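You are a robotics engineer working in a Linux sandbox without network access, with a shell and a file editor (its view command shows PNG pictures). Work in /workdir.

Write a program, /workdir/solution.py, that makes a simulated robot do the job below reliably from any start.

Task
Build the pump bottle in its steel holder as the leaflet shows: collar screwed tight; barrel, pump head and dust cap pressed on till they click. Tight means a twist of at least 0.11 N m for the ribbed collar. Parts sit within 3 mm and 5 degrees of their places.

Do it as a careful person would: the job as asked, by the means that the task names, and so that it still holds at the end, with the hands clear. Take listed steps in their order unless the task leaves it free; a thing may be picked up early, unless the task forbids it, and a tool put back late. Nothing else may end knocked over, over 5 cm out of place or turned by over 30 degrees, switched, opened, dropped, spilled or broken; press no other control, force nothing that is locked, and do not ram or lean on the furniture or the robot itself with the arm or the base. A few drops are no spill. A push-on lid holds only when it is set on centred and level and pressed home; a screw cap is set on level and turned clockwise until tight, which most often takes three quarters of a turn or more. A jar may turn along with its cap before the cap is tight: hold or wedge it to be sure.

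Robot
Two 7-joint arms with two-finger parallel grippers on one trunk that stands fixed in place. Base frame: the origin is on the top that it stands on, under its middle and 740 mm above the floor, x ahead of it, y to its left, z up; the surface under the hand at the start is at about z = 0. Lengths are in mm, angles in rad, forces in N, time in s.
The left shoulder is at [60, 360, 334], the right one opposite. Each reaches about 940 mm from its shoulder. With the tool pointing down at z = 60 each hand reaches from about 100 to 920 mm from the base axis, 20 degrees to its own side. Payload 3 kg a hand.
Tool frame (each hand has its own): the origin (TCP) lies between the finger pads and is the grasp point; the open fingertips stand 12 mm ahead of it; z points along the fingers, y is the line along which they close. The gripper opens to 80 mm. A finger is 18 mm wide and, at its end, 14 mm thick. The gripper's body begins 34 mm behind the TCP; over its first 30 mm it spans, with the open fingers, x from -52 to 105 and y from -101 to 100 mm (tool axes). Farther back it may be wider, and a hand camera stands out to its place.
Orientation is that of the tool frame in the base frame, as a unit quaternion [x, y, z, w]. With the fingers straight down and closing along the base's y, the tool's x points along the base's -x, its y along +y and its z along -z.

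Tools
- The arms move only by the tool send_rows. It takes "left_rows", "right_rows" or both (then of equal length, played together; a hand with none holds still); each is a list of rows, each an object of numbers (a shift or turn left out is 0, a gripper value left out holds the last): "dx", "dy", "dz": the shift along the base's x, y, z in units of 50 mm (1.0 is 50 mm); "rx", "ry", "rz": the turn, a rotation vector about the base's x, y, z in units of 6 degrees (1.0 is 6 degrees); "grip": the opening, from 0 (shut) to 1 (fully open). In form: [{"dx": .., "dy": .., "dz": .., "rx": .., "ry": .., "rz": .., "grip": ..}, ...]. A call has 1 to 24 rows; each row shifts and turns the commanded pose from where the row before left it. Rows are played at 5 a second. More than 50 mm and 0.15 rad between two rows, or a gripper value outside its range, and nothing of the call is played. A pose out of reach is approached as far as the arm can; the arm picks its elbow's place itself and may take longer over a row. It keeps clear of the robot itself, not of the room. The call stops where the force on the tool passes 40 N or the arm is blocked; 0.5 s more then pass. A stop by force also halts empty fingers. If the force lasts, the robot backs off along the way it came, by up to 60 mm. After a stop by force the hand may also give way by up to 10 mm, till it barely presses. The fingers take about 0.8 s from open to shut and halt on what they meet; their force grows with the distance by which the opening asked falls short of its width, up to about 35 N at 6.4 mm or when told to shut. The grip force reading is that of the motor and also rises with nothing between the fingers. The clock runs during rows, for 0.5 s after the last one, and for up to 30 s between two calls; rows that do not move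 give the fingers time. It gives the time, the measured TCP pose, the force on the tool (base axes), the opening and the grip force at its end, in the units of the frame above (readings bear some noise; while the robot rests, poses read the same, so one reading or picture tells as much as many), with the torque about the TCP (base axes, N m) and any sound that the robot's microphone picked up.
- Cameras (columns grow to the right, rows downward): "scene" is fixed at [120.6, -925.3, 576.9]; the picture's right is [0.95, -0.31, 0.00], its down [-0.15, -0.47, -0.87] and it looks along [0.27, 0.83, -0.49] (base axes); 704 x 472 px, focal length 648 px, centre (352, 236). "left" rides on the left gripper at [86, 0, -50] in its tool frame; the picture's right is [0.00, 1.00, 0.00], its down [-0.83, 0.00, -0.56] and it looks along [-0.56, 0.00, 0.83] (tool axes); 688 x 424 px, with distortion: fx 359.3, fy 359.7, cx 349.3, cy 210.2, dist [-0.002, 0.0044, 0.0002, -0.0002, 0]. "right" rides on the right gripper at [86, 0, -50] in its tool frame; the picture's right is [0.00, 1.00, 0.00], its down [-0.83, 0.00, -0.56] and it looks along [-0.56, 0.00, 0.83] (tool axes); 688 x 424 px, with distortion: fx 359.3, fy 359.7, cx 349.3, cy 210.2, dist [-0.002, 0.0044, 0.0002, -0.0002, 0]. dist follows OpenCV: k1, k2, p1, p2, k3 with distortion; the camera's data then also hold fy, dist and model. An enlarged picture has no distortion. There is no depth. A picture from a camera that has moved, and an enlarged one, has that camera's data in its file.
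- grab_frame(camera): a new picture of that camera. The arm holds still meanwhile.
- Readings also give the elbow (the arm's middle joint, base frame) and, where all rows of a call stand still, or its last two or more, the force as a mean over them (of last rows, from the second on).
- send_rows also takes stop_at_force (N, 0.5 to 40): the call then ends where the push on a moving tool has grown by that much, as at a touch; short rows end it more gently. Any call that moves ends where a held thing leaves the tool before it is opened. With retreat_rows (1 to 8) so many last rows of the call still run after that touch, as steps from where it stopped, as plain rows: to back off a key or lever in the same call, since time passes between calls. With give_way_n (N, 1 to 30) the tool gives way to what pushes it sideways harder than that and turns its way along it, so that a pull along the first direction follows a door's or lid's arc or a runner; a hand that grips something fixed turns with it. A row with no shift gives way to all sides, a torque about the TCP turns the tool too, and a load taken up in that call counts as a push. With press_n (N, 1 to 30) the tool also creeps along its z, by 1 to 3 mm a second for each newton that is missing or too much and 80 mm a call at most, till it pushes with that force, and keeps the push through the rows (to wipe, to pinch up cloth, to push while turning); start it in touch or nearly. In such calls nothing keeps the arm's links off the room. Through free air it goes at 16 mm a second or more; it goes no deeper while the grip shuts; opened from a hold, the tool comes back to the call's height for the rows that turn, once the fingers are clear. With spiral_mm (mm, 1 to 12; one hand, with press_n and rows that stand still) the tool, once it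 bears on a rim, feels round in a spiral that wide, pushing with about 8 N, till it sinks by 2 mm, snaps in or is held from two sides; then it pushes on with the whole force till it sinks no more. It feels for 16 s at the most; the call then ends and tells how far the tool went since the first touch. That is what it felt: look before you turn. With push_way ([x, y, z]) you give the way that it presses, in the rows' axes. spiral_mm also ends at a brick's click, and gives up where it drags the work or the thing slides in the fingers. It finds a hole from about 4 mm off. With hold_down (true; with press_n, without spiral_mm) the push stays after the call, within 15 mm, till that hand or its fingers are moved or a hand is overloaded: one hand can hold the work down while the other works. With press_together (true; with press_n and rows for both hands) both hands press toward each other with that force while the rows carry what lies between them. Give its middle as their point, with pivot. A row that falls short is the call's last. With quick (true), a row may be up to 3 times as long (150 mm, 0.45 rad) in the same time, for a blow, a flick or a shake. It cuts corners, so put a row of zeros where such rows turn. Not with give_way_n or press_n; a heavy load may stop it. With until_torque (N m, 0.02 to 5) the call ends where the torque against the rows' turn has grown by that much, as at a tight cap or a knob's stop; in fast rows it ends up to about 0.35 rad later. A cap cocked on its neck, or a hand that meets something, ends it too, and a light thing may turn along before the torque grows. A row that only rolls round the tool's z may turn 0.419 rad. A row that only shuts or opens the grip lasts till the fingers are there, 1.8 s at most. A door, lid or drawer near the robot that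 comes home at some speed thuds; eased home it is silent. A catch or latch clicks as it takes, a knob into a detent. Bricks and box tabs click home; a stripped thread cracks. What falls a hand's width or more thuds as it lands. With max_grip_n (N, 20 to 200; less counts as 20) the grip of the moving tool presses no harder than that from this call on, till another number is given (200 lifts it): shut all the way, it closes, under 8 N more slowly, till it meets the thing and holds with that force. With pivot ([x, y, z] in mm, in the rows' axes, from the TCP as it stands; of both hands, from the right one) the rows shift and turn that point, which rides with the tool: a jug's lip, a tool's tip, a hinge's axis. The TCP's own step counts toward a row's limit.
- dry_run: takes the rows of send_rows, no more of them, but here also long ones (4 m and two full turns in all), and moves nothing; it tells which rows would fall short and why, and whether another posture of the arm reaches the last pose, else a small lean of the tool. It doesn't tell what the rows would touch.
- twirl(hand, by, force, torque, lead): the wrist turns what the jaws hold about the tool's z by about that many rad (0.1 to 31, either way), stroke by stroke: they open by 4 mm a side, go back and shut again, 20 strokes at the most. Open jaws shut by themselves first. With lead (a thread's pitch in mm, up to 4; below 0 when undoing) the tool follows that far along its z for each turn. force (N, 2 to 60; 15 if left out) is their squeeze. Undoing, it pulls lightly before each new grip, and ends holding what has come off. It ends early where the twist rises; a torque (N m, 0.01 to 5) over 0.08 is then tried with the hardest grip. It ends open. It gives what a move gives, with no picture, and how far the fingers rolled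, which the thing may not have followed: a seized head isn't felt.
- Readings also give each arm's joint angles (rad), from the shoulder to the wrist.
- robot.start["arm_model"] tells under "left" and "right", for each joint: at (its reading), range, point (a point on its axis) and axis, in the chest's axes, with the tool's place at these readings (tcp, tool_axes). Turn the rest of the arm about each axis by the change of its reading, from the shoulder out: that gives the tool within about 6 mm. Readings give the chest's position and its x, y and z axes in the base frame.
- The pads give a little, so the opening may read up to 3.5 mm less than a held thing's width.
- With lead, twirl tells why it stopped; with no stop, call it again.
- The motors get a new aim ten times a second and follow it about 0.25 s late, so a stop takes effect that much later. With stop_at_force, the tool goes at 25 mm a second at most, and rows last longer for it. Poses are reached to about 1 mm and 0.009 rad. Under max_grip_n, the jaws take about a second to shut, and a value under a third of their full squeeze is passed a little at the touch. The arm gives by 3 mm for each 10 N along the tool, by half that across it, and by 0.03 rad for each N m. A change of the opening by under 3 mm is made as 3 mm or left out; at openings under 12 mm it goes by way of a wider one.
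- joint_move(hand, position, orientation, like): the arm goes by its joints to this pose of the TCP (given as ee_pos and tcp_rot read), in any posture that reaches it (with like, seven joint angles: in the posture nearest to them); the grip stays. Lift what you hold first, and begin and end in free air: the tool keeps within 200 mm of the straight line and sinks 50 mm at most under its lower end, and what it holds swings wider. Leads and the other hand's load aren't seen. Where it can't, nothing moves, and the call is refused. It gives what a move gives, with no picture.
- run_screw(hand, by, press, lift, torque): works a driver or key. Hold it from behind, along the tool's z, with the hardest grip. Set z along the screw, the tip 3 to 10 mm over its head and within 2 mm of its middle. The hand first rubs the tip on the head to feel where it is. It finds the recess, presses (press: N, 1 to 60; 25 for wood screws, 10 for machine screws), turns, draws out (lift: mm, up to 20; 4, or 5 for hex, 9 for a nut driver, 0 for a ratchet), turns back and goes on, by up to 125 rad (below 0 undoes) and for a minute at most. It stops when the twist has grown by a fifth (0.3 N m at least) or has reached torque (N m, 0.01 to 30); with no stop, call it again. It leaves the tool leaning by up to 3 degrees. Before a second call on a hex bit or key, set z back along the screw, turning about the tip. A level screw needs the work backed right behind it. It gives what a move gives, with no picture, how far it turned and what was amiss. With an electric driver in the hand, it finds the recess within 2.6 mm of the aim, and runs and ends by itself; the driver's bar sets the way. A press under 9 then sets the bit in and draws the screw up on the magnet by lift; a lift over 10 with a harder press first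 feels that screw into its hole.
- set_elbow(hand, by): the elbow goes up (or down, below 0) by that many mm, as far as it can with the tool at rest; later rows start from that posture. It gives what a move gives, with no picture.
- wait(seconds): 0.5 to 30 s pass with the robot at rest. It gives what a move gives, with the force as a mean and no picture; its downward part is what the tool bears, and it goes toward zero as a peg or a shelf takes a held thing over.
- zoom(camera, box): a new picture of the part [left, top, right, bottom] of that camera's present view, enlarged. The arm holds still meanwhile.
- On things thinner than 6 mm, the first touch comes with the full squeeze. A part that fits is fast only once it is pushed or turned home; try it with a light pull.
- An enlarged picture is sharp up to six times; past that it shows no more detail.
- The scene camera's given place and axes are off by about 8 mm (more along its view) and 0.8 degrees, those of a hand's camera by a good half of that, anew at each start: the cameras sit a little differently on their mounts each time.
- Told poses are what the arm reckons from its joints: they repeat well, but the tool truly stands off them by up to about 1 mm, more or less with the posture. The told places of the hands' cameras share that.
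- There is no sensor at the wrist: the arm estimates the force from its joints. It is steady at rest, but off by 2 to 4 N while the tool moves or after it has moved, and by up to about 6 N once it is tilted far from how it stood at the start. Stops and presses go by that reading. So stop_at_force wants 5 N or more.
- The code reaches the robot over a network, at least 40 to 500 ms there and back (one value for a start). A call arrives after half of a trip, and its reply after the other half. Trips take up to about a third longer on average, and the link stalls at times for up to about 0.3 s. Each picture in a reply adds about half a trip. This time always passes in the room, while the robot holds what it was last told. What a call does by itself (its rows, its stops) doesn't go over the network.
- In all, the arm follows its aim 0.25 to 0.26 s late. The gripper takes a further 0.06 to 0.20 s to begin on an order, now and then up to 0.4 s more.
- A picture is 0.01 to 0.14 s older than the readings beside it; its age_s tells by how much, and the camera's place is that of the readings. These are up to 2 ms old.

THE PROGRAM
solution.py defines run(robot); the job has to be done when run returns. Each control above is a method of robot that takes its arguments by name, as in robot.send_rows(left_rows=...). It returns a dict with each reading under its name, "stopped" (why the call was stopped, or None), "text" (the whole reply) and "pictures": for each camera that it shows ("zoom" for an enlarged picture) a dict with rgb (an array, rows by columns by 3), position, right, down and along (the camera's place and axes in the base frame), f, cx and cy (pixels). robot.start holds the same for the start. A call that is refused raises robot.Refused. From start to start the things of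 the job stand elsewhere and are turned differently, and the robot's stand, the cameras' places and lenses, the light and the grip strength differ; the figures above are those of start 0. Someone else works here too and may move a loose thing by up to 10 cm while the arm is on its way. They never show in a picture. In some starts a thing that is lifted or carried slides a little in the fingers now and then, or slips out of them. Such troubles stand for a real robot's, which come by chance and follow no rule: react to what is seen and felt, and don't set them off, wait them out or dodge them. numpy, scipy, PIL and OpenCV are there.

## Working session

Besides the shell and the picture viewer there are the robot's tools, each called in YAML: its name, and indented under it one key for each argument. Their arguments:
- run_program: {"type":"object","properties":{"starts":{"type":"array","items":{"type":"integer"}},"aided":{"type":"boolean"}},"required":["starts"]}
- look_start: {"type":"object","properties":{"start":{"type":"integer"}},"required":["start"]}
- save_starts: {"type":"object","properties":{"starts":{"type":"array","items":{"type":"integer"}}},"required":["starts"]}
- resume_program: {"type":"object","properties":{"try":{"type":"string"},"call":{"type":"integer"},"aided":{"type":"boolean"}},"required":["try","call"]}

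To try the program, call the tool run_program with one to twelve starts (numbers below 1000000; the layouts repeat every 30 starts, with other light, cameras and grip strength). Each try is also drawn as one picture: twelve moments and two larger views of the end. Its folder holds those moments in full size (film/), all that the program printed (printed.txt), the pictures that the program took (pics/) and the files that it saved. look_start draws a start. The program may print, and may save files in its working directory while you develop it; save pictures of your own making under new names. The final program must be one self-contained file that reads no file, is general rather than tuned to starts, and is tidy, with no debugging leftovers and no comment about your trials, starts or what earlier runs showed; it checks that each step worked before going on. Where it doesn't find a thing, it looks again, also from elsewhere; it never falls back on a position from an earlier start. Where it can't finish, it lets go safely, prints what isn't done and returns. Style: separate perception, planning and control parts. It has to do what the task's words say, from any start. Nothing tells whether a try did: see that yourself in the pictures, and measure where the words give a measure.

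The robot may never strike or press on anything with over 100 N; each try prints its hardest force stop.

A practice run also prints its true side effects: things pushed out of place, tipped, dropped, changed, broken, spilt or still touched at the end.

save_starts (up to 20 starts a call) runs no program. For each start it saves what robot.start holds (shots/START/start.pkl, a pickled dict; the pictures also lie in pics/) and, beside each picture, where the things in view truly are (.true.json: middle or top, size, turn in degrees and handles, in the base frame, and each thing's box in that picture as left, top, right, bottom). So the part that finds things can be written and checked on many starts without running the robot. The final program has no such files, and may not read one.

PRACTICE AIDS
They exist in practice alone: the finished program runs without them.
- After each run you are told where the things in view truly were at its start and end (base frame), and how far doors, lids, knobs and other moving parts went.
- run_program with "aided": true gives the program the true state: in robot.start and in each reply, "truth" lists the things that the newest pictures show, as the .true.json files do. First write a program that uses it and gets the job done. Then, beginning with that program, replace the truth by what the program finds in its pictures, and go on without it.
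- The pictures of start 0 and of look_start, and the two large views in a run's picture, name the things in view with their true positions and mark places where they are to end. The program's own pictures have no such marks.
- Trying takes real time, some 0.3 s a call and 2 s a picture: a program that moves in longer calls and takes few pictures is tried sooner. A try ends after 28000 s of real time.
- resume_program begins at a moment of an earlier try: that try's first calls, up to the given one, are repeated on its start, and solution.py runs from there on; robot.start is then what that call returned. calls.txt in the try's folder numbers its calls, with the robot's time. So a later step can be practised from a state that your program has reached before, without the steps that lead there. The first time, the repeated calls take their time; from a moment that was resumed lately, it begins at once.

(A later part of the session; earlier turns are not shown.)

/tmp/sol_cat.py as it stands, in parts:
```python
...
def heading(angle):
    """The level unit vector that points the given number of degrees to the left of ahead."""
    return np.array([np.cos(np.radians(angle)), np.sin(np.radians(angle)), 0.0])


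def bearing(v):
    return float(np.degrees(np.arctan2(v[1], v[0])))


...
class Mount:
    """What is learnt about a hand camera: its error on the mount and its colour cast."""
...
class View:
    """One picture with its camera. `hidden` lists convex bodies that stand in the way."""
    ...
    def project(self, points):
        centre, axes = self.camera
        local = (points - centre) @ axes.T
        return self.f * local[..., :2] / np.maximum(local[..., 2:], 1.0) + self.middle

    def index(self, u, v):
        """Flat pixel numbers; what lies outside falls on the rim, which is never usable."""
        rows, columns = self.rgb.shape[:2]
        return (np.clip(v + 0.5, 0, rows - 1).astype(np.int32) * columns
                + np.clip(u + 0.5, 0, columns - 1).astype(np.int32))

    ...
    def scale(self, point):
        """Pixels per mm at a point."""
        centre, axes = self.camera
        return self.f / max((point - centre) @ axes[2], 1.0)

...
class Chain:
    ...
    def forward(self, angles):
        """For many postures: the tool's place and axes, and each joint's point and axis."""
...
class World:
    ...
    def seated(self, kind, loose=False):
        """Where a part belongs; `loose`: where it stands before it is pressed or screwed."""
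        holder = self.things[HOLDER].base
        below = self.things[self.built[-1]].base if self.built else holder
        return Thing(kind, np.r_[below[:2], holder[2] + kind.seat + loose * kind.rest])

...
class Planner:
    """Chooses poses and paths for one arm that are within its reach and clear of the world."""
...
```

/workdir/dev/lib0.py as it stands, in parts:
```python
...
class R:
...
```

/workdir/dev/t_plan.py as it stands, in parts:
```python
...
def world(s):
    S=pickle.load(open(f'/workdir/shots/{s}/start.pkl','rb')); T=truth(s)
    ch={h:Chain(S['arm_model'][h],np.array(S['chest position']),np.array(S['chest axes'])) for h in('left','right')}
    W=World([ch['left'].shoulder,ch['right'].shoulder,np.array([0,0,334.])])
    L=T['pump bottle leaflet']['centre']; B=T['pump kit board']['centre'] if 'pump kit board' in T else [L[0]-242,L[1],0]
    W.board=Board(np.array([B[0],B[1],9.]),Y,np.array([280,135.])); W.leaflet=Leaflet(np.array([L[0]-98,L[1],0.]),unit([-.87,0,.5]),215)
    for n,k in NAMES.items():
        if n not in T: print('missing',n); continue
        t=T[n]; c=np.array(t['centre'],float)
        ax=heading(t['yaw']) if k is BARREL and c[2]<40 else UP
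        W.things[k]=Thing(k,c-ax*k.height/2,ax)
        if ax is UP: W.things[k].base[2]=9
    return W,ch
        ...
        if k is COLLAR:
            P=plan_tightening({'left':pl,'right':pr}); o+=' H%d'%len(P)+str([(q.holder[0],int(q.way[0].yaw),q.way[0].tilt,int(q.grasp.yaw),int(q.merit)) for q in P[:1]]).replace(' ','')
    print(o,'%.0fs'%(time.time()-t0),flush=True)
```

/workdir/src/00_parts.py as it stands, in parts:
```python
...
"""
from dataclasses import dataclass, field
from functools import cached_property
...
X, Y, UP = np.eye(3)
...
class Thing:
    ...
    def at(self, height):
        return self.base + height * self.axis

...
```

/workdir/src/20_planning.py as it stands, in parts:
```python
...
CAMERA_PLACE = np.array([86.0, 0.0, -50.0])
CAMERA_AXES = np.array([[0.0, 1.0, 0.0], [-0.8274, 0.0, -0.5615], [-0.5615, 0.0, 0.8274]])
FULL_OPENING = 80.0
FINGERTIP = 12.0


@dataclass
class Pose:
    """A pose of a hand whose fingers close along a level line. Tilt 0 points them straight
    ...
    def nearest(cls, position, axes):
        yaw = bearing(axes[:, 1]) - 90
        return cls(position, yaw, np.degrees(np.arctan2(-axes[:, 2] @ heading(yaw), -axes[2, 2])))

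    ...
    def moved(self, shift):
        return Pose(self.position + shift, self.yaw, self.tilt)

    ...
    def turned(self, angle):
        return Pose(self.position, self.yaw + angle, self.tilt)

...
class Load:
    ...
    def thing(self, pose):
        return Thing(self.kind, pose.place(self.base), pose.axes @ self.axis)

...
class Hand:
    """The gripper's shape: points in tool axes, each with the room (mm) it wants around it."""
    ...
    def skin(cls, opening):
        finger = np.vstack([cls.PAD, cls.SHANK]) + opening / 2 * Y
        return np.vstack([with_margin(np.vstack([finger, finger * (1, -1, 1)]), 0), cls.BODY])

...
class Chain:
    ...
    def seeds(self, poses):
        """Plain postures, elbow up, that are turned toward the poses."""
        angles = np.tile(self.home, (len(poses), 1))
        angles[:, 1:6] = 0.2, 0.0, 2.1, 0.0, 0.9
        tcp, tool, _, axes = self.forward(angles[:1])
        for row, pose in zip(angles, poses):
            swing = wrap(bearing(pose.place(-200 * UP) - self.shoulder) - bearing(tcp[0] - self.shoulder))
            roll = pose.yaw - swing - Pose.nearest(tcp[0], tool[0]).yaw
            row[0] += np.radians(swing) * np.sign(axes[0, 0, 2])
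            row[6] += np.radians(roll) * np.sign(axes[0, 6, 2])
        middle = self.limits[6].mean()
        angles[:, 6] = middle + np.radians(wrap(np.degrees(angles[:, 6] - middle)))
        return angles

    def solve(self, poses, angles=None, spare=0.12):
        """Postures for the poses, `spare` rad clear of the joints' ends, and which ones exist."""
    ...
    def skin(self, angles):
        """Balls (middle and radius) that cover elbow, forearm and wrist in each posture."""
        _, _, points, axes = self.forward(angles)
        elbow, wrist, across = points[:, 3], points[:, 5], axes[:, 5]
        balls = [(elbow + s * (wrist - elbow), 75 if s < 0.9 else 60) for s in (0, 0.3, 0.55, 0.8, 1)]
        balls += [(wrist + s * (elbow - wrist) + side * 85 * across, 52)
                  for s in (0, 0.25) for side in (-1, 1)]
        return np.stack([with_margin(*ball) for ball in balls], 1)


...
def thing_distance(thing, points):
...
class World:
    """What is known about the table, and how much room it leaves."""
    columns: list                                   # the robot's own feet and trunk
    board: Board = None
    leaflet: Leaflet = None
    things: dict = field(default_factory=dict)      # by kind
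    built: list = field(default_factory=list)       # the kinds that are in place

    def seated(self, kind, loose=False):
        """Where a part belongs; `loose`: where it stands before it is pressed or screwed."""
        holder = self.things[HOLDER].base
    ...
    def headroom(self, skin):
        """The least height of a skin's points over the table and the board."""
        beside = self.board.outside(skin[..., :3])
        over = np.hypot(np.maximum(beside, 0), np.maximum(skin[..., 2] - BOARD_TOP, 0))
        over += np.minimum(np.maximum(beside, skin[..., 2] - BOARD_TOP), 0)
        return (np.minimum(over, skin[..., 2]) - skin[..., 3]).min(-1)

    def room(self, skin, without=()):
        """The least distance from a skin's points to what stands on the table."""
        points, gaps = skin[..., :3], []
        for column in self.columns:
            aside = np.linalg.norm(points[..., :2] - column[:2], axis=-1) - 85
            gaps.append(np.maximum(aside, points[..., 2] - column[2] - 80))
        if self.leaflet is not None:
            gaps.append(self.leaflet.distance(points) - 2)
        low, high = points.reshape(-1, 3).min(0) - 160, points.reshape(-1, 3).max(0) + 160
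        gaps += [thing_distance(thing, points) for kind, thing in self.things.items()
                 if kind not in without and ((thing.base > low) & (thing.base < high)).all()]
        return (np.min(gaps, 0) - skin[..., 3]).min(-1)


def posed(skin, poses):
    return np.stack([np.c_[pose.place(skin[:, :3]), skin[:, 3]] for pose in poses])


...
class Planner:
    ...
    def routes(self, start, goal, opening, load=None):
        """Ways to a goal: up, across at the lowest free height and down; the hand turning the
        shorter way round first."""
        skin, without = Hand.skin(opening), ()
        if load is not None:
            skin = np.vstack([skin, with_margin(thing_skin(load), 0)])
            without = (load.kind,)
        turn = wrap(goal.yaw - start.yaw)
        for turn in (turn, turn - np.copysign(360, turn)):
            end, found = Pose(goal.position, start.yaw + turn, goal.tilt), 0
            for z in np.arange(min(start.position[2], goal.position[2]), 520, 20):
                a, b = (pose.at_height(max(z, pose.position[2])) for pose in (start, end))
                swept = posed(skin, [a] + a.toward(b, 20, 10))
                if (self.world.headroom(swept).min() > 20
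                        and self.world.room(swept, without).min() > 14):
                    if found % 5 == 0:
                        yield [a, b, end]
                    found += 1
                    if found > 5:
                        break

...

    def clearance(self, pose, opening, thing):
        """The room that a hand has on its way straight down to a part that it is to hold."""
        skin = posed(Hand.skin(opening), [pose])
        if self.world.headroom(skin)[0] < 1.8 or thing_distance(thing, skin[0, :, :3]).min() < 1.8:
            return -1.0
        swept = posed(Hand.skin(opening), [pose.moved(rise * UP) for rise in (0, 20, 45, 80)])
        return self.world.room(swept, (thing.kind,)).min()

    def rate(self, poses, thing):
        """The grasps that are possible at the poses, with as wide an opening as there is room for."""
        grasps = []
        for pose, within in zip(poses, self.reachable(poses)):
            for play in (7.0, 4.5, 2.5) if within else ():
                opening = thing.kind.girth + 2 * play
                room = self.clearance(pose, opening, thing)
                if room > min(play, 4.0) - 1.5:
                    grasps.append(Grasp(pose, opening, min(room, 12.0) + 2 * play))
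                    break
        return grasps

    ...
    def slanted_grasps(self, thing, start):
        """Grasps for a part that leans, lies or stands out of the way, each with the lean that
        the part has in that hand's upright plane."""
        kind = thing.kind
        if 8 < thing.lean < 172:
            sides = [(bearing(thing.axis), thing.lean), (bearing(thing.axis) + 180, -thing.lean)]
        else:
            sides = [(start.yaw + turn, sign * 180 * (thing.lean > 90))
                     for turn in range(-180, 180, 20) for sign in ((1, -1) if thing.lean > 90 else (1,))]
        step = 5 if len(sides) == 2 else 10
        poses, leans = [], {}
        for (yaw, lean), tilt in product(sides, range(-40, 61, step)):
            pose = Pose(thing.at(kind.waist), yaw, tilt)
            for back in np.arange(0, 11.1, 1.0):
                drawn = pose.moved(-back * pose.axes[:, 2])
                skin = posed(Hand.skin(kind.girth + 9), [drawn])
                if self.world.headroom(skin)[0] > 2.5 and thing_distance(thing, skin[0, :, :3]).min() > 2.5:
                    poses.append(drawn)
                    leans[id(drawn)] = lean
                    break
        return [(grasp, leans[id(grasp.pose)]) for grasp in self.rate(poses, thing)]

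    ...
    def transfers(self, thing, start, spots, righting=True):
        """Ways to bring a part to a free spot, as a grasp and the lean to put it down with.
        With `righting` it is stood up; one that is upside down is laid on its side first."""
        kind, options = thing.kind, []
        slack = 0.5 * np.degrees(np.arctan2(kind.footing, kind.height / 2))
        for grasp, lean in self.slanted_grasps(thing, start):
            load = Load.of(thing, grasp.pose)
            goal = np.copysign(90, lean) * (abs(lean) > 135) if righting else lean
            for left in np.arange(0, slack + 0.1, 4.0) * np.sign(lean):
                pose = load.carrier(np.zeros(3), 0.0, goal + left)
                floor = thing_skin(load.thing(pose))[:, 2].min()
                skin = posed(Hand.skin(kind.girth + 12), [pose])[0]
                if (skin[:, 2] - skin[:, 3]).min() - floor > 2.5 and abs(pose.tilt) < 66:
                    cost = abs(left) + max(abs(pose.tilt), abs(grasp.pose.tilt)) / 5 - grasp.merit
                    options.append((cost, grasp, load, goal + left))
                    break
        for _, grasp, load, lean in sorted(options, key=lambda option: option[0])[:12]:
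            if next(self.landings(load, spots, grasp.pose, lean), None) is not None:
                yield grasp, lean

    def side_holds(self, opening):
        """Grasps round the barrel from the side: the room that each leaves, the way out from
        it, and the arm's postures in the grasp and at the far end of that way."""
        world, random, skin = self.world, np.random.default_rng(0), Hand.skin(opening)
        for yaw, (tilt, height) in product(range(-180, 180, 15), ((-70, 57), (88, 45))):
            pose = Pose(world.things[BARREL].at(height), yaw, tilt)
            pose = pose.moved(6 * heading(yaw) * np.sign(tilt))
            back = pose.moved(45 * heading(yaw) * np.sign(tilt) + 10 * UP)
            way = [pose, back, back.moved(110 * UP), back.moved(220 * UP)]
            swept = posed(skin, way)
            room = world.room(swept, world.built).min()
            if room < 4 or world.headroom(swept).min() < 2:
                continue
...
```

```bash
cd /workdir; python - <<'E'
p='/workdir/src/20_planning.py'; s=open(p).read()
i=s.index("    def side_holds(")
s=s[:i]+'''    def postures(self, way):
        """Postures, plain and twisted, that can follow a way: for each the room that it leaves
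        and its angles at both ends."""
        world, limits = self.world, self.chain.limits
        angles = self.chain.seeds([way[0]] * 20)
        angles[1:] += (np.random.default_rng(0).normal(size=(19, 7))
                       * (0.6, 0.5, 0.8, 0.3, 1.1, 0.6, 0.8))
        merit, stages = np.full(len(angles), 20.0), []
        for pose in way:
            angles, found = self.chain.solve([pose] * len(angles), angles)
            found &= not stages or np.abs(angles - stages[-1]).max(1) < 0.7
            links = self.chain.skin(angles)
            spare = np.minimum(angles - limits[:, 0], limits[:, 1] - angles) + 0.15 * np.eye(7)[3]
            gap = np.minimum(world.room(links), world.headroom(links) + 5)
            merit = np.minimum(merit, np.where(found, np.minimum(gap, 60 * spare.min(1)), -1))
            stages.append(angles)
            if merit.max() < 2:
                return []
        merit -= 2 * (np.abs(angles[:, 2]) + np.abs(angles[:, 4])) * (merit > 2)
        return [(merit[k], stages[0][k], angles[k]) for k in np.argsort(-merit) if merit[k] > 2]

    def side_holds(self):
        """Ways out from the grasps round the barrel, each with the room that it leaves."""
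        world = self.world
        for yaw, (tilt, height) in product(range(-180, 180, 10), ((-70, 57), (88, 45))):
            outward = heading(yaw) * np.sign(tilt)
            pose = Pose(world.things[BARREL].at(height) + 6 * outward, yaw, tilt)
            back = pose.moved(40 * outward + 10 * UP)
            way = [pose, back, back.moved(90 * UP), back.moved(180 * UP)]
            swept = posed(Hand.skin(HOLDING_OPENING), way)
            room = world.room(swept, world.built).min()
            if room > 4 and world.headroom(swept).min() > 2:
                yield way, room


@dataclass
class Stance:
    """How one arm comes to the bottle: a way from the grasp outward, and its posture out there."""
    side: str
    way: list
    posture: np.ndarray
    merit: float
    hand: np.ndarray
    links: np.ndarray


def gap_between(balls, others):
    distance = np.linalg.norm(balls[:, None, :3] - others[None, :, :3], axis=-1)
    return (distance - balls[:, None, 3] - others[None, :, 3]).min()


def plan_tightening(planners):
    """Pairs of stances in which one arm holds the barrel while the other turns the collar by
    a stroke, the roomiest first."""
    def stances(side, way, room, hand, checked):
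        chain = planners[side].chain
        return [Stance(side, way, far, min(merit, room), hand, chain.skin(near[None])[0])
                for merit, near, far in planners[side].postures(checked)[:6]]

    world, holds, turns = planners["left"].world, [], []
    for way, room in planners["left"].side_holds():
        hand = posed(Hand.skin(HOLDING_OPENING), way[:1])[0]
        holds.append((cKDTree(hand[:, :3]), [stances(side, way, room, hand, way) for side in planners]))
    for yaw in range(-180, 180, 15):
        pose = Pose(world.things[COLLAR].at(COLLAR.hold + 2), yaw)
        way = [pose, pose.moved(110 * UP)]
        swept = [pose.turned(-STROKE * s) for s in (1, 0.5, 0)]
        hand = posed(Hand.skin(COLLAR.girth + 14)[::2], swept).reshape(-1, 4)
        room = world.room(hand, world.built)
        if room > 4:
            turns.append((hand, [stances(side, way, room, hand, [swept[0]] + way) for side in planners]))
    plans = []
    for (tree, holders), (hand, turners) in product(holds, turns):
        gap = (tree.query(hand[:, :3], distance_upper_bound=40)[0] - hand[:, 3]).min() - 3
        for k in range(2) if gap > 3 else ():
            options = []
            for holder, turner in product(holders[k], turners[1 - k][:3]):
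                arms = min(gap_between(holder.links, turner.links), gap_between(holder.links, hand[::3]),
                           gap_between(turner.links, holder.hand[::5]))
                merit = min(holder.merit, turner.merit, 2 * gap, arms - 10) + (holder.merit + turner.merit) / 5
                if arms > 12:
                    options.append((merit, holder, turner))
            plans += sorted(options, key=lambda option: -option[0])[:1]
    return [plan[1:] for plan in sorted(plans, key=lambda plan: -plan[0])]
'''
s=s.replace("FINGERTIP = 12.0\n","FINGERTIP = 12.0\nHOLDING_OPENING = 64.0      # of the hand that comes to hold the barrel\nSTROKE = 30.0               # degrees by which the collar is turned at a time while it is held\n")
s=s.replace("75 if s < 0.9 else 60) for s in (0, 0.3, 0.55, 0.8, 1)]","70 if s < 0.6 else 60) for s in (0.2, 0.4, 0.6, 0.8, 1)]").replace("Balls (middle and radius) that cover elbow, forearm and wrist","Balls (middle and radius) that cover forearm and wrist")
s=s.replace("points[..., 2] - column[2] - 80","points[..., 2] - column[2] - 30")
open(p,'w').write(s)
p='/workdir/dev/t_plan.py'; s=open(p).read()
s=s.replace("[(q.holder[0],int(q.way[0].yaw),q.way[0].tilt,int(q.grasp.yaw),int(q.merit)) for q in P[:1]]","[(a.side[0],int(a.way[0].yaw),a.way[0].tilt,int(b.way[0].yaw),int(a.merit),int(b.merit)) for a,b in P[:1]]")
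open(p,'w').write(s)
E
cd dev; (OMP_NUM_THREADS=1 python t_plan.py $(seq 0 14) > /tmp/a.txt 2>&1 & OMP_NUM_THREADS=1 python t_plan.py $(seq 15 29) > /tmp/b.txt 2>&1; wait); cat /tmp/a.txt /tmp/b.txt | sed 's/ m26//g; s/\/26//g; s/ l0//g'
```

```text
 0 fo36 pi28 ba NONE pu17 [R0>0] co36 H16[('l',-120,-70,75,17,19)] [R0>0] he36 [R0>0] ca36 17s
 1 fo1 pi35 [L35>-55 m24] ba36 pu4 [R-30>-29] [R0>0] [R0>0] H2[('r',110,-70,-60,12,19)] he5 [R0>0] ca36 13s
 2 fo36 pi34 [L45>-45 m25] ba36 pu35 co34 H10[('l',-120,-70,75,17,19)] he5 ca20 8s
 3 fo36 pi35 [L35>35 l-90] [L20>20 l-89 m25] [L20>19 l-89 m25] pu36 co19 H11[('l',-120,-70,75,16,11)] [R0>0] he36 ca18 15s
 4 fo36 pi36 [L25>-57 l8 m22] ba36 pu19 co35 H21[('r',120,-70,-45,18,19)] he17 ca36 8s
 5 fo2 [L-20>-20] pi29 [L30>-56 l4 m18] ba36 pu35 [R0>0] [R0>0] [R0>0] H16[('l',-120,-70,75,17,19)] he3 ca17 15s
 6 [L-20>-20] fo36 pi1 [L30>-56 l4] ba36 [R0>0] pu36 co34 H0[] he36 ca15 8s
 7 fo6/7 pi36 ba36 pu35 [R0>0] co36 H5[('r',130,-70,-30,18,19)] he26 ca15 8s
 8 fo35 pi28 [L-30>60] ba36 pu36 co35 H24[('r',120,-70,-45,17,19)] he18 ca26 9s
missing piston
 9 fo36 [R-20>62 l-8] ba36 [L-10>-10] pu36 [R0>0] co36 H0[] he36 ca17 9s
10 fo33 [R0>0] pi17 [L0>0 l90] [L30>-56 l4 m24] ba36 pu1/24 co34 H10[('l',-120,-70,75,17,17)] he17 ca16 9s
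11 fo36 [R0>0] pi2 [L25>-57 l8 m24] [L5>-3] ba36 pu34 [R0>0] co36 H6[('r',120,-70,-45,18,19)] he5 [R0>0] ca36 12s
12 fo16 pi36 [L35>-55] ba36 [R0>0] pu36 [R0>0] co36 H5[('r',110,-70,-60,18,19)] he25 [R0>0] ca36 11s
13 fo36 pi36 [L45>-45] ba36 [R0>0] pu36 [R0>0] co36 H0[] he35 [R10>10] ca36 11s
missing bottle foot
14 pi1/19 [L-10>-10 l90] [L30>-56 l4 m24] ba36 pu34 co35 H11[('l',-140,-70,60,17,9)] he34 [L-20>-20] ca14 8s
15 fo35 pi36 [R-40>50 m18] ba36 pu16 [R0>0] co36 H7[('r',120,-70,-45,18,19)] [R0>0] he36 [R0>0] ca36 13s
16 fo23 [R-20>-20] pi1 [L35>-55 m25] ba36 [R-10>-10] pu2 co12 H0[] he5 ca35 7s
17 fo36 pi19 [L35>-55] ba36 pu18 co4 H0[] he5 ca28 6s
18 fo26 pi34 [L45>-45 m7] ba36 pu36 co35 H13[('r',120,-70,-45,18,19)] he7 [R0>0] ca36 10s
19 fo36 pi36 [L45>-45] ba36 pu36 co17 H7[('r',120,-70,-45,18,19)] he36 ca36 7s
20 fo2 pi35 [L45>-45] ba36 [R0>0] pu36 co35 H4[('r',130,-70,-30,18,16)] he26 [R0>0] ca35 9s
21 fo2/20 pi34 [L35>-55] ba36 pu14/25 co35 H3[('r',150,-70,-15,13,4)] he17 ca16 6s
22 fo22 [R0>0] pi36 ba36 pu14/25 [L10>10] co36 H4[('r',130,-70,-30,13,13)] he20 ca34 9s
23 fo2 pi36 [L0>0 l90] [L30>-56 l4] ba36 [R0>0] pu35 co35 H5[('r',130,-70,-30,18,16)] he36 ca7 9s
24 fo36 pi6/25 [L45>-45] ba36 pu18 co35 H22[('r',120,-70,-45,17,18)] he36 ca36 8s
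25 fo36 pi36 [R-20>62 l-8 m22] [L5>-3] ba36 pu1 co19 H6[('r',110,-70,-60,18,19)] [R0>0] he36 [R0>0] ca36 10s
26 fo2/19 [R0>0] pi17 [L40>-50] ba36 [L-10>-10] [R0>0 m24] [R0>0 m24] co12/25 H9[('r',120,-70,-45,16,17)] he5 [L-30>-29] [L-10>-10] [L-10>-10] 17s
27 fo36 pi36 [R-25>65] ba36 pu1/9 [R0>0] co35 H1[('r',90,-70,-75,17,19)] he15 [R0>0] ca36 10s
28 fo36 pi30 [R-40>50 m21] ba36 pu36 co35 H12[('l',-120,-70,75,17,17)] he7 ca35 7s
29 fo36 pi34 [L-15>-15 l90 m24] [L30>-55 l4] ba36 pu1 co17 H7[('r',120,-70,-45,18,19)] he36 [R0>0] ca36 9s
```

```bash
cd /workdir/dev; cat > /tmp/d.py <<'E'
import sys; sys.path.insert(0,'/workdir/dev')
from t_plan import *
ims=[]
for s in(9,24):
    W,ch=world(s); S=pickle.load(open(f'/workdir/shots/{s}/start.pkl','rb'))
W,ch=world(22)
o=pickle.load(open('/workdir/runs/018_start22/both.pkl','rb')); V=View(o['pictures']['scene'],Mount()); im=V.rgb[:,:,::-1].copy()
q=np.array([[0.04,0.63,0.19,2.5,0.98,1.45,0.08]]); q,f=ch['right'].solve([Pose(np.array([251,-124.7,69]),-45,88)],q); print(q,f)
_,_,P_,A=ch['right'].forward(q); print(P_[0],A[0,5])
for b in ch['right'].skin(q)[0]:
    u=V.project(b[:3]); cv2.circle(im,tuple(u.astype(int).tolist()),int(b[3]*V.scale(b[:3])),(0,255,0),1)
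u=V.project(P_[0,5]+85*A[0,5]); cv2.circle(im,tuple(u.astype(int).tolist()),4,(0,0,255),-1)
S=pickle.load(open('/workdir/shots/12/start.pkl','rb')); W,ch=world(12); V=View(S['pictures']['scene'],Mount()); im2=V.rgb[:,:,::-1].copy()
for z in range(0,400,50):
    for c in((0,0),(60,360),(60,-360)):
        u=V.project(np.array([*c,z])); cv2.circle(im2,tuple(u.astype(int).tolist()),3,(0,0,255),-1)
cv2.imwrite('/tmp/m.png',np.hstack([im,im2]))
E
python /tmp/d.py
```

```text
missing piston
[[0.04 0.62 0.19 2.51 0.98 1.46 0.08]] [ True]
[[  60.04 -360.08  334.  ]
 [  60.04 -360.08  334.  ]
 [ 244.18 -352.45  590.68]
 [ 309.23 -333.89  543.46]
 [ 390.1  -273.89  163.81]
 [ 390.1  -273.89  163.81]
 [ 321.66 -195.38   72.44]] [0.7  0.71 0.08]
```

View /tmp/m.png

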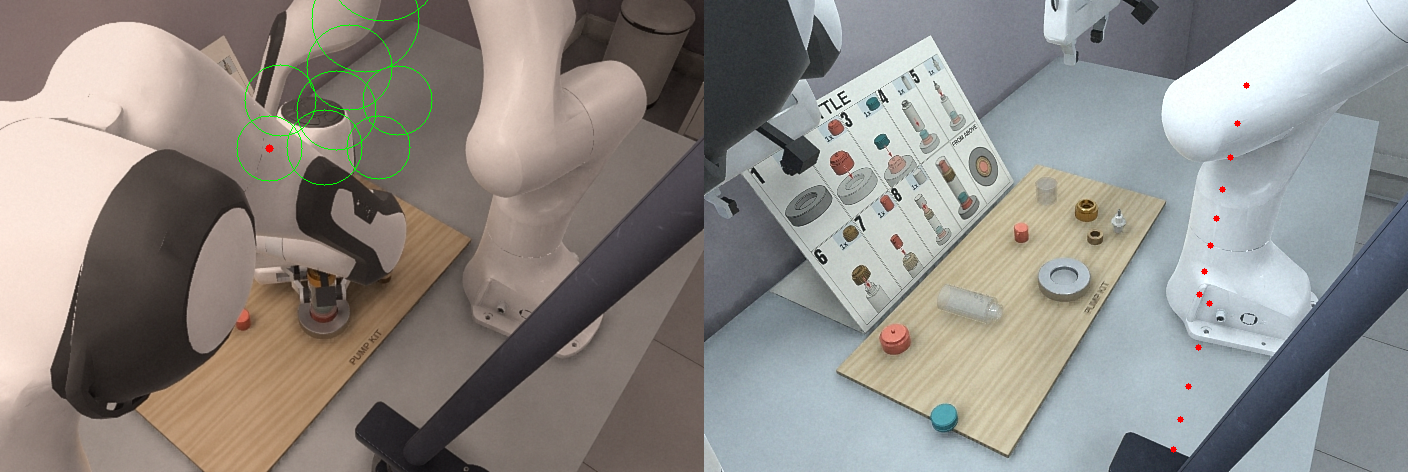

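```bash
cd /workdir; python - <<'E'
p='/workdir/src/20_planning.py'; s=open(p).read()
s=s.replace("""        balls += [(wrist + s * (elbow - wrist) + side * 85 * across, 52)
                  for s in (0, 0.25) for side in (-1, 1)]
""","""        balls += [(wrist + s * (elbow - wrist) + 85 * across, 50) for s in (0, 0.15, 0.3)]
""")
s=s.replace("""        for column in self.columns:
            aside = np.linalg.norm(points[..., :2] - column[:2], axis=-1) - 85
            gaps.append(np.maximum(aside, points[..., 2] - column[2] - 30))
""","""        for top, radius in self.columns:
            aside = np.linalg.norm(points[..., :2] - top[:2], axis=-1) - radius
            gaps.append(np.maximum(aside, points[..., 2] - top[2]))
""").replace("# the robot's own feet and trunk","# the robot's feet and trunk: (top, radius)")
open(p,'w').write(s)
p='/workdir/dev/t_plan.py'; s=open(p).read()
s=s.replace("World([ch['left'].shoulder,ch['right'].shoulder,np.array([0,0,334.])])","World([(ch['left'].shoulder,75),(ch['right'].shoulder,75),(np.array([0,0,334.]),25)])")
open(p,'w').write(s)
E
cd dev; (OMP_NUM_THREADS=1 python t_plan.py $(seq 0 14) > /tmp/a.txt 2>&1 & OMP_NUM_THREADS=1 python t_plan.py $(seq 15 29) > /tmp/b.txt 2>&1; wait); cat /tmp/a.txt /tmp/b.txt | sed 's/ m26//g; s/\/26//g; s/ l0//g; s/ [a-z][a-z]3[0-9]//g'
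```

```text
 0 ba NONE pu18 [R0>0] H28[('r',90,-70,-75,17,19)] [R0>0] [R0>0] 16s
 1 [L35>-55 m24] pu13 co12 H4[('r',110,-70,-60,12,19)] he5 [R0>0] 7s
 2 [L45>-45 m25] H10[('l',-120,-70,75,17,19)] he5 ca20 8s
 3 [L35>35 l-90] [L20>20 l-89 m25] [L20>19 l-89 m25] co19 H17[('l',-120,-70,75,16,11)] [R0>0] ca19 13s
 4 [L25>-57 l8 m22] pu19 H23[('r',120,-70,-45,18,19)] he17 8s
 5 [L30>-56 l4 m18] H18[('r',120,-70,-45,17,19)] he3 ca17 8s
 6 pi4 [L40>-50] pu7 H5[('r',130,-70,-30,17,19)] ca15 6s
 7 fo6/7 [R0>0] H16[('r',130,-70,-30,18,19)] he26 ca17 9s
 8 pi28 [L-30>60] H24[('r',120,-70,-45,17,19)] he18 ca26 9s
missing piston
 9 [R-20>62 l-8] [R0>0] [R0>0] H27[('l',-120,-70,75,16,10)] ca17 11s
10 [L0>0 l90] [L30>-56 l4 m24] pu20 H12[('l',-120,-70,75,17,17)] he17 ca18 8s
11 [L25>-57 l8 m24] [L5>-3] [R0>0] H8[('r',120,-70,-45,18,19)] he5 [R0>0] 10s
12 fo16 [L35>-55] [R0>0] [R0>0] H12[('r',110,-70,-60,18,19)] he25 [R0>0] 11s
13 [L45>-45] [R0>0] [R0>0] H10[('r',-80,-70,-60,6,19)] [R0>0] 11s
missing bottle foot
14 [L-10>-10 l90] [L30>-56 l4 m24] H16[('r',140,-70,-30,17,19)] ca9 8s
15 [R-40>50 m18] pu16 [R0>0] H23[('r',120,-70,-45,18,19)] [R0>0] [R0>0] 14s
16 fo24 [L35>-55 m25] pu16 co12 H0[] he5 5s
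17 pi19 [L35>-55] pu18 co13 H2[('r',110,-70,-45,4,19)] he5 ca28 7s
18 fo26 [L45>-45 m7] H25[('r',120,-70,-45,18,19)] he7 [R0>0] 10s
19 [L45>-45] co18 H20[('r',120,-70,-45,18,19)] 7s
20 [L45>-45] pu14 H6[('r',130,-70,-30,18,19)] he26 [R0>0] 8s
21 [L35>-55] pu14/25 H14[('r',150,-70,-15,13,19)] he17 ca17 7s
22 fo22 pu14/25 co13 H10[('r',120,-70,-45,16,19)] he20 6s
23 [L0>0 l90] [L30>-56 l4] pu6 H7[('r',130,-70,-30,18,19)] ca7 8s
24 pi6/25 [L45>-45] pu19 H22[('r',120,-70,-45,17,19)] 8s
25 [R-20>62 l-8 m22] [L5>-3] pu23 co19 H18[('r',110,-70,-60,18,19)] [R0>0] [R0>0] 11s
26 pi29 [L-40>50] pu12 co13/25 H11[('r',120,-70,-45,17,19)] he5 [L-20>-20] ca9 10s
27 [R-25>65] [R0>0] H18[('r',90,-70,-75,18,19)] he15 [R0>0] 11s
28 [L-40>50 m21] H12[('l',-120,-70,75,17,17)] he7 7s
29 [L-15>-15 l90 m24] [L30>-55 l4] co17 H19[('r',120,-70,-45,18,19)] [R0>0] 9s
```

```bash
cd /workdir/dev; cat > /tmp/d.py <<'E'
import sys; sys.path.insert(0,'/workdir/dev')
from t_plan import *
for s in(16,17):
    W,ch=world(s)
    for k in STEPS[:5]: W.things[k]=W.seated(k); W.built.append(k)
    c=ch['right']; R=np.random.default_rng(1); print(s,W.things[HOLDER].base,W.things[HEAD].base,W.things[CAP].base)
    def many(p):
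        a=R.uniform(c.limits[:,0],c.limits[:,1],size=(200,7)); a,f=c.solve([p]*200,a); a,f=c.solve([p]*200,a); return a[f]
    a=many(Pose(W.things[COLLAR].at(19),0)); print('turn',len(a),a[:4], W.room(c.skin(a[:4])) if len(a) else '')
    for tilt,h in((-70,57),(88,45)):
      o=''
      for yaw in range(-180,180,15):
        outw=heading(yaw)*np.sign(tilt); p=Pose(W.things[BARREL].at(h)+6*outw,yaw,tilt); a=many(p)
        back=bearing(outw)
        if back>30 or back<-150: continue
        hr=W.room(posed(Hand.skin(64),[p]),W.built)[0]
        if len(a)==0: o+=' | %d h%d none'%(back,hr); continue
        L=c.skin(a); top=np.linalg.norm(L[...,:2]-W.things[HOLDER].base[:2],axis=-1)-L[...,3]
        m=np.minimum(np.minimum(W.room(L),W.headroom(L)+5),top.min(1)-100)
        o+=' | %d h%d %d'%(back,hr,m.max())
      print(tilt,o)
E
python /tmp/d.py
```

```text
16 [ 180. -223.    9.] [402. -15.   9.] [ 356. -269.    9.]
turn 27 [[-1.24  0.26  2.27  2.89  2.69 -0.46 -1.67]
 [-0.13 -0.23  0.82  2.89 -2.74 -0.45 -2.83]
 [-1.31  0.23  2.33  2.89  2.74 -0.45 -1.75]
 [-0.13 -0.23  0.82  2.89 -2.74 -0.45 -2.83]] [71.92 51.12 72.45 51.12]
-70  | 0 h30 26 | 15 h29 17 | 29 h39 4 | -150 h-72 11 | -135 h-77 -37 | -120 h-80 -10 | -105 h-74 20 | -90 h-51 13 | -74 h-28 none | -60 h-7 -5 | -45 h4 29 | -29 h24 33 | -15 h29 29
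88  | -150 h-71 none | -135 h-77 none | -119 h-80 none | -105 h-77 none | -90 h-61 36 | -75 h-28 50 | -59 h-7 55 | -45 h-7 63 | -29 h-11 64 | -14 h-22 57 | 0 h-24 48 | 14 h-25 38 | 29 h-8 32
17 [ 230. -189.    9.] [ 446. -340.    9.] [ 316. -284.    9.]
turn 0 [] 
-70  | 0 h26 25 | 15 h25 13 | 29 h39 -1 | -150 h-65 10 | -135 h-84 -54 | -120 h-67 9 | -105 h-29 47 | -90 h-1 51 | -74 h14 10 | -60 h-15 30 | -45 h-14 38 | -29 h-4 33 | -15 h25 29
88  | -150 h-65 none | -135 h-85 none | -119 h-67 none | -105 h-30 21 | -90 h-10 51 | -75 h-9 51 | -59 h-9 62 | -45 h-9 61 | -29 h-12 59 | -14 h-29 56 | 0 h-29 46 | 14 h-29 33 | 29 h-12 25
```

```bash
cd /workdir; python - <<'E'
p='/workdir/src/20_planning.py'; s=open(p).read()
a=s.index("        angles = self.chain.seeds([way[0]] * 20)"); b=s.index("    def side_holds(")
s=s[:a]+'''        spread = np.array([0.9, 0.7, 1.2, 0.5, 2.7, 1.5, 3.0])
        angles = self.chain.seeds(way[:1]) + spread * np.random.default_rng(0).uniform(-1, 1, (40, 7))
        angles = np.vstack([self.chain.seeds(way[:1]), angles])
        merit, first = np.full(len(angles), 20.0), None
        for pose in way:
            before = angles
            angles, found = self.chain.solve([pose] * len(angles), angles)
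            if first is None:
                first = angles
            else:
                found &= np.abs(angles - before).max(1) < 0.7
            links = self.chain.skin(angles)
            spare = np.minimum(angles - limits[:, 0], limits[:, 1] - angles) + 0.15 * np.eye(7)[3]
            gap = np.minimum(world.room(links), world.headroom(links) + 5)
            merit = np.minimum(merit, np.where(found, np.minimum(gap, 60 * spare.min(1)), -1))
            merit, first, angles = (values[merit > 2] for values in (merit, first, angles))
            if not len(merit):
                return []
        merit -= 3 * np.abs(angles[:, 2]) + np.abs(angles[:, 4])
        return [(merit[k], first[k], angles[k]) for k in np.argsort(-merit)]

'''+s[b:]
s=s.replace("way = [pose, back, back.moved(90 * UP), back.moved(180 * UP)]","way = [pose] + [back.moved(rise * UP) for rise in (0, 70, 140, 210, 280)]")
s=s.replace("way = [pose, pose.moved(110 * UP)]","way = [pose, pose.moved(100 * UP), pose.moved(200 * UP)]")
s=s.replace("planners[side].postures(checked)[:6]]","planners[side].postures(checked)[:10]]")
s=s.replace("for yaw, (tilt, height) in product(range(-180, 180, 10), ((-70, 57), (88, 45))):","for yaw, (tilt, height) in product(range(-180, 180, 15), ((-70, 57), (88, 45))):")
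# roll
a=s.index("@dataclass\nclass Pose:"); b=s.index("@dataclass\nclass Load:")
s=s[:a]+'''@dataclass
class Pose:
    """A pose of a hand. Tilt 0 points the fingers straight down and 90 levels them, camera on
    top; roll then leans the hand over one finger; yaw turns the whole about the vertical."""
    position: np.ndarray
    yaw: float
    tilt: float = 0.0
    roll: float = 0.0

    @cached_property
    def axes(self):
        turn = Rotation.from_euler("ZXY", (self.yaw, self.roll, self.tilt), degrees=True)
        return turn.as_matrix() * (-1, 1, -1)

    @classmethod
    def of(cls, position, axes):
        yaw, roll, tilt = Rotation.from_matrix(axes * (-1, 1, -1)).as_euler("ZXY", degrees=True)
        return cls(np.asarray(position, float), yaw, tilt, roll)

    @classmethod
    def looking_at(cls, point, yaw, tilt, distance):
        pose = cls(point, yaw, tilt)
        return pose.moved(-pose.axes @ (distance * CAMERA_AXES[2] + CAMERA_PLACE))

    def place(self, local):
        return self.position + local @ self.axes.T

    def moved(self, shift):
        return replace(self, position=self.position + shift)

    def at_height(self, z):
        return self.moved((z - self.position[2]) * UP)

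    def turned(self, angle):
        return replace(self, yaw=self.yaw + angle)

    def toward(self, other, step, angle):
        """Even steps of at most `step` mm and `angle` degrees that end at the other pose."""
        shift = other.position - self.position
        angles = np.array([self.yaw, self.tilt, self.roll])
        turn = np.array([other.yaw, other.tilt, other.roll]) - angles
        count = int(max(np.linalg.norm(shift) / step, np.linalg.norm(turn) / angle) + 0.999) or 1
        return [Pose(self.position + s * shift, *(angles + s * turn))
                for s in np.arange(1, count + 1) / count]


'''+s[b:]
s=s.replace("Pose.nearest(","Pose.of(").replace("end, found = Pose(goal.position, start.yaw + turn, goal.tilt), 0","end, found = replace(goal, yaw=start.yaw + turn), 0")
a=s.index("    def clearance("); b=s.index("    def rate(")
s=s[:a]+'''    def clearance(self, pose, opening, thing):
        """The room that a hand has on its way straight down to a part that it is to hold."""
        swept = posed(Hand.skin(opening), [pose.moved(rise * UP) for rise in (0, 10, 24, 45, 80)])
        if self.world.headroom(swept[0]) < 1.8 or thing_distance(thing, swept[:3, :, :3]).min() < 1.8:
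            return -1.0
        return self.world.room(swept, (thing.kind,)).min()

'''+s[b:]
s=s.replace('''        step = 5 if len(sides) == 2 else 10
        poses, leans = [], {}
        for (yaw, lean), tilt in product(sides, range(-40, 61, step)):
            pose = Pose(thing.at(kind.waist), yaw, tilt)
            for back in np.arange(0, 11.1, 1.0):
''','''        step, rolls = (5 if len(sides) == 2 else 10), (0,)
        if abs(thing.lean - 90) < 8:
            rolls = (0, -10, 10, -18, 18)
        poses, leans = [], {}
        for (yaw, lean), tilt, roll in product(sides, range(-40, 61, step), rolls):
            pose = Pose(thing.at(kind.waist), yaw, tilt, roll)
            for back in (0, 2, 4, 6, 8, 10):
''')
s=s.replace("cost = abs(left) + max(abs(pose.tilt), abs(grasp.pose.tilt)) / 5 - grasp.merit","""cost = (abs(left) + max(abs(pose.tilt), abs(grasp.pose.tilt)) / 5
                            + abs(grasp.pose.roll) / 2 - grasp.merit)""")
open(p,'w').write(s)
p='/workdir/src/00_parts.py'; s=open(p).read()
s=s.replace("import dataclass, field","import dataclass, field, replace")
open(p,'w').write(s)
E
cd dev; (OMP_NUM_THREADS=1 python t_plan.py 0 1 3 5 13 15 > /tmp/a.txt 2>&1 & OMP_NUM_THREADS=1 python t_plan.py 16 17 18 21 28 29 > /tmp/b.txt 2>&1; wait); cat /tmp/a.txt /tmp/b.txt | sed 's/ m26//g; s/\/26//g; s/ l0//g; s/ [a-z][a-z]3[0-9]//g'
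```

```text
 0 [L0>0 l90 m20] [L35>-55] pu18 [R0>0] H17[('r',105,-70,-60,18,19)] [R0>0] [R0>0] 21s
 1 [L35>-55 m24] pu13 co12 H1[('r',105,-70,-60,14,19)] he5 [R0>0] 8s
 3 [R-15>-15 l90] [L30>-55 l4 m22] co19 H8[('l',-120,-70,75,18,13)] [R0>0] ca19 17s
 5 [L35>-54] H9[('l',-120,-70,75,18,19)] he3 ca17 8s
13 [L45>-45] [R0>0] [R0>0] H5[('r',120,-70,-45,16,19)] [R0>0] 12s
15 [L20>-58 l12] [L5>-6] pu16 [R0>0] H14[('r',120,-70,-45,19,19)] [R0>0] [R0>0] 13s
16 fo24 [L35>-55 m25] pu16 co12 H0[] he5 7s
17 pi19 [L35>-55] pu18 co13 H0[] he5 ca28 7s
18 fo26 [L30>-56 l4] H14[('l',-105,-70,90,18,19)] he7 [R0>0] 11s
21 [L35>-55] pu14/25 H6[('r',150,-70,-15,13,19)] he17 ca17 7s
28 [R-30>60] H8[('l',-120,-70,75,18,17)] he7 8s
29 [L-15>-15 l90 m24] [L30>-55 l4] co17 H6[('r',120,-70,-45,19,19)] [R0>0] 15s
```

```bash
cd /workdir/dev; cat > /tmp/d.py <<'E'
import sys; sys.path.insert(0,'/workdir/dev')
from t_plan import *
for s in(16,17):
    W,ch=world(s)
    for k in STEPS[:5]: W.things[k]=W.seated(k); W.built.append(k)
    pr=Planner(W,ch['right']); pl=Planner(W,ch['left'])
    for way,room in pr.side_holds():
        back=bearing(way[1].position-way[0].position)
        if back>20 or back<-150: continue
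        n=[len(pr.postures(way[:k])) for k in(1,2,3,4,6)]
        hand=posed(Hand.skin(64),way[:1])[0]; tree=cKDTree(hand[:,:3]); g=[]
        for yaw in range(-180,180,15):
            pose=Pose(W.things[COLLAR].at(19),yaw); h=posed(Hand.skin(54)[::2],[pose.turned(-30*s) for s in(1,.5,0)]).reshape(-1,4)
            gap=(tree.query(h[:,:3])[0]-h[:,3]).min()-3
            if gap>0: g.append((yaw,int(gap)))
        print(s,int(back),way[0].tilt,int(room),n,g)
E
python /tmp/d.py
```

```text
16 -45 -70 4 [28, 28, 28, 28, 28] [(-45, 0), (-30, 5), (-15, 0), (135, 0), (150, 8), (165, 0)]
16 -29 -70 7 [30, 30, 30, 30, 30] [(-180, 0), (-30, 0), (-15, 5), (0, 0), (150, 0), (165, 8)]
17 -75 -70 14 [24, 24, 3, 3, 3] [(-75, 0), (-60, 5), (-45, 0), (105, 0), (120, 8), (135, 0)]
```

```bash
cd /workdir; python - <<'E'
p='/workdir/src/20_planning.py'; s=open(p).read()
s=s.replace("back = pose.moved(40 * outward + 10 * UP)","back = pose.moved(10 * outward + 25 * UP)").replace("((-70, 57), (88, 45))","((-70, 55), (88, 45))").replace("STROKE = 30.0","STROKE = 24.0").replace("at(COLLAR.hold + 2), yaw)","at(COLLAR.hold + 3), yaw)")
s=s.replace("""    for yaw in range(-180, 180, 15):
        pose = Pose(world.things[COLLAR]""","""    for yaw in np.arange(-180, 180, 15) + STROKE / 2:
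        pose = Pose(world.things[COLLAR]""")
open(p,'w').write(s)
E
cd dev; cat > /tmp/d.py <<'E'
import sys; sys.path.insert(0,'/workdir/dev')
from t_plan import *
for s in map(int,sys.argv[1:]):
    W,ch=world(s)
    for k in STEPS[:5]: W.things[k]=W.seated(k); W.built.append(k)
    pr=Planner(W,ch['right']); pl=Planner(W,ch['left']); t0=time.time()
    P=plan_tightening({'left':pl,'right':pr})
    print(s,len(P),[(a.side[0],int(a.way[0].yaw),a.way[0].tilt,int(b.way[0].yaw),int(a.merit),int(b.merit),int(min(gap_between(a.links,b.links),gap_between(a.links,b.hand),gap_between(b.links,a.hand))),a.posture.round(1).tolist()) for a,b in P[:1]],round(time.time()-t0),flush=True)
E
(OMP_NUM_THREADS=1 python /tmp/d.py $(seq 0 14) > /tmp/a.txt 2>&1 & OMP_NUM_THREADS=1 python /tmp/d.py $(seq 15 29) > /tmp/b.txt 2>&1; wait); cat /tmp/a.txt /tmp/b.txt
```

```text
0 0 [] 2
1 0 [] 2
2 6 [('r', 15, -70, 27, 2, 19, 24, [0.0, -1.1, 0.8, 2.7, -2.7, -0.3, -2.8])] 2
3 0 [] 2
4 12 [('r', -30, -70, 147, 4, 19, 57, [0.1, -1.4, 1.1, 2.8, -0.1, 0.9, 1.4])] 3
5 0 [] 3
6 0 [] 2
7 6 [('r', -45, -70, 132, 4, 19, 57, [0.1, -1.5, 1.1, 2.8, -0.1, 1.2, 1.4])] 3
8 12 [('r', 30, -70, -138, 8, 19, 54, [0.3, -0.9, 0.5, 2.7, -2.6, -0.1, -3.3])] 3
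missing piston
9 0 [] 3
10 0 [] 2
11 0 [] 2
12 0 [] 2
13 0 [] 2
missing bottle foot
14 0 [] 2
15 0 [] 3
16 0 [] 1
17 1 [('r', -60, -70, 117, 4, 18, 14, [2.4, -0.6, -0.8, 2.5, -0.8, 2.4, -3.4])] 2
18 0 [] 2
19 6 [('r', -45, -70, 162, 4, 19, 89, [0.1, -1.4, 1.1, 2.8, -0.1, 1.2, 1.4])] 2
20 0 [] 2
21 0 [] 2
22 0 [] 2
23 0 [] 2
24 8 [('r', 15, -70, -138, 2, 19, 23, [0.1, -1.3, 0.8, 2.7, -2.7, -0.4, -2.8])] 3
25 0 [] 2
26 0 [] 2
27 0 [] 2
28 6 [('r', 15, -70, 27, 2, 19, 28, [0.1, -1.2, 0.7, 2.8, -2.7, -0.3, -2.9])] 3
29 6 [('r', -45, -70, 132, 4, 19, 57, [0.1, -1.5, 1.1, 2.9, -0.1, 1.2, 1.4])] 3
```

```bash
cd /workdir; sed -i 's/((-70, 55), (88, 45))/((-70, 57), (88, 45))/' src/20_planning.py; cd dev; (OMP_NUM_THREADS=1 python /tmp/d.py $(seq 0 14) > /tmp/a.txt 2>&1 & OMP_NUM_THREADS=1 python /tmp/d.py $(seq 15 29) > /tmp/b.txt 2>&1; wait); cat /tmp/a.txt /tmp/b.txt
```

```text
0 20 [('r', 120, -70, -48, 18, 19, 32, [-0.1, -0.3, 0.0, 2.4, 0.9, 1.8, -2.3])] 4
1 6 [('r', 120, -70, -48, 19, 19, 21, [-0.2, -0.6, 0.0, 2.7, 0.8, 2.0, -2.4])] 3
2 11 [('l', -135, -70, 57, 18, 19, 46, [0.7, -0.0, -0.0, 2.2, 1.2, 1.5, -2.1])] 4
3 12 [('l', -120, -70, 72, 18, 13, 26, [0.9, 0.3, 0.0, 1.8, 1.4, 1.1, -2.0])] 3
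4 16 [('r', 135, -70, -33, 19, 19, 24, [0.1, -0.3, -0.0, 2.4, 0.9, 1.9, -2.4])] 5
5 11 [('l', -120, -70, 72, 18, 19, 53, [0.6, -0.5, -0.0, 2.6, 1.3, 1.3, -2.1])] 5
6 3 [('r', 135, -70, -33, 18, 19, 27, [0.1, -0.7, -0.0, 2.7, 0.9, 1.9, -2.3])] 4
7 14 [('r', 135, -70, -33, 18, 19, 24, [-0.3, -0.4, 0.2, 2.5, 0.8, 2.1, -2.5])] 4
8 17 [('l', -135, -70, 57, 18, 19, 44, [0.6, -0.1, 0.0, 2.3, 1.2, 1.5, -2.2])] 6
missing piston
9 17 [('l', -135, -70, 57, 18, 12, 43, [0.8, 0.2, 0.0, 1.9, 1.3, 1.4, -2.0])] 5
10 7 [('r', 120, -70, -48, 18, 19, 48, [0.3, -0.6, 0.0, 2.7, 1.2, 1.6, -2.1])] 3
11 5 [('r', 120, -70, -48, 18, 19, 23, [-0.4, -0.6, 0.1, 2.6, 0.8, 2.0, -2.4])] 4
12 6 [('r', 120, -70, -48, 18, 19, 21, [-0.6, -0.6, 0.2, 2.6, 0.8, 2.2, -2.6])] 3
13 3 [('r', 120, -70, -48, 16, 19, 18, [-0.7, -0.5, 0.3, 2.6, 0.7, 2.2, -2.6])] 3
missing bottle foot
14 8 [('r', 150, -70, -18, 18, 19, 34, [0.4, -0.5, 0.0, 2.6, 1.0, 1.9, -2.3])] 4
15 14 [('r', 120, -70, -48, 19, 19, 22, [-0.3, -0.5, 0.0, 2.6, 0.9, 2.0, -2.4])] 4
16 0 [] 2
17 0 [] 3
18 17 [('l', -120, -70, 72, 18, 19, 52, [0.7, 0.0, -0.0, 2.1, 1.4, 1.2, -2.1])] 4
19 14 [('r', 120, -70, -48, 19, 19, 31, [-0.1, -0.6, 0.0, 2.7, 0.9, 1.9, -2.3])] 5
20 3 [('r', 135, -70, -33, 18, 19, 22, [-0.2, -0.6, 0.1, 2.7, 0.8, 2.1, -2.5])] 4
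21 10 [('r', 150, -70, -18, 18, 19, 25, [0.2, -0.4, 0.1, 2.5, 0.9, 2.0, -2.4])] 4
22 5 [('r', 135, -70, -33, 16, 19, 35, [0.2, -0.5, 0.0, 2.6, 1.0, 1.9, -2.3])] 3
23 3 [('r', 135, -70, -33, 18, 19, 21, [-0.2, -0.6, 0.1, 2.7, 0.8, 2.1, -2.5])] 4
24 15 [('r', 120, -70, -48, 18, 19, 45, [0.1, -0.6, 0.1, 2.7, 1.1, 1.7, -2.2])] 5
25 7 [('r', 105, -70, -63, 19, 19, 23, [-0.5, -0.6, 0.0, 2.7, 0.9, 2.0, -2.4])] 4
26 8 [('r', 120, -70, -48, 18, 19, 47, [0.1, -0.7, 0.0, 2.7, 1.1, 1.7, -2.2])] 4
27 11 [('r', 90, -70, -78, 18, 19, 41, [-0.5, -0.7, 0.0, 2.7, 1.0, 1.8, -2.2])] 4
28 13 [('r', 135, -70, -33, 19, 19, 27, [0.1, -0.3, -0.0, 2.4, 0.9, 1.9, -2.4])] 4
29 14 [('r', 120, -70, -48, 19, 19, 27, [-0.2, -0.6, 0.0, 2.7, 0.9, 1.9, -2.3])] 5
```

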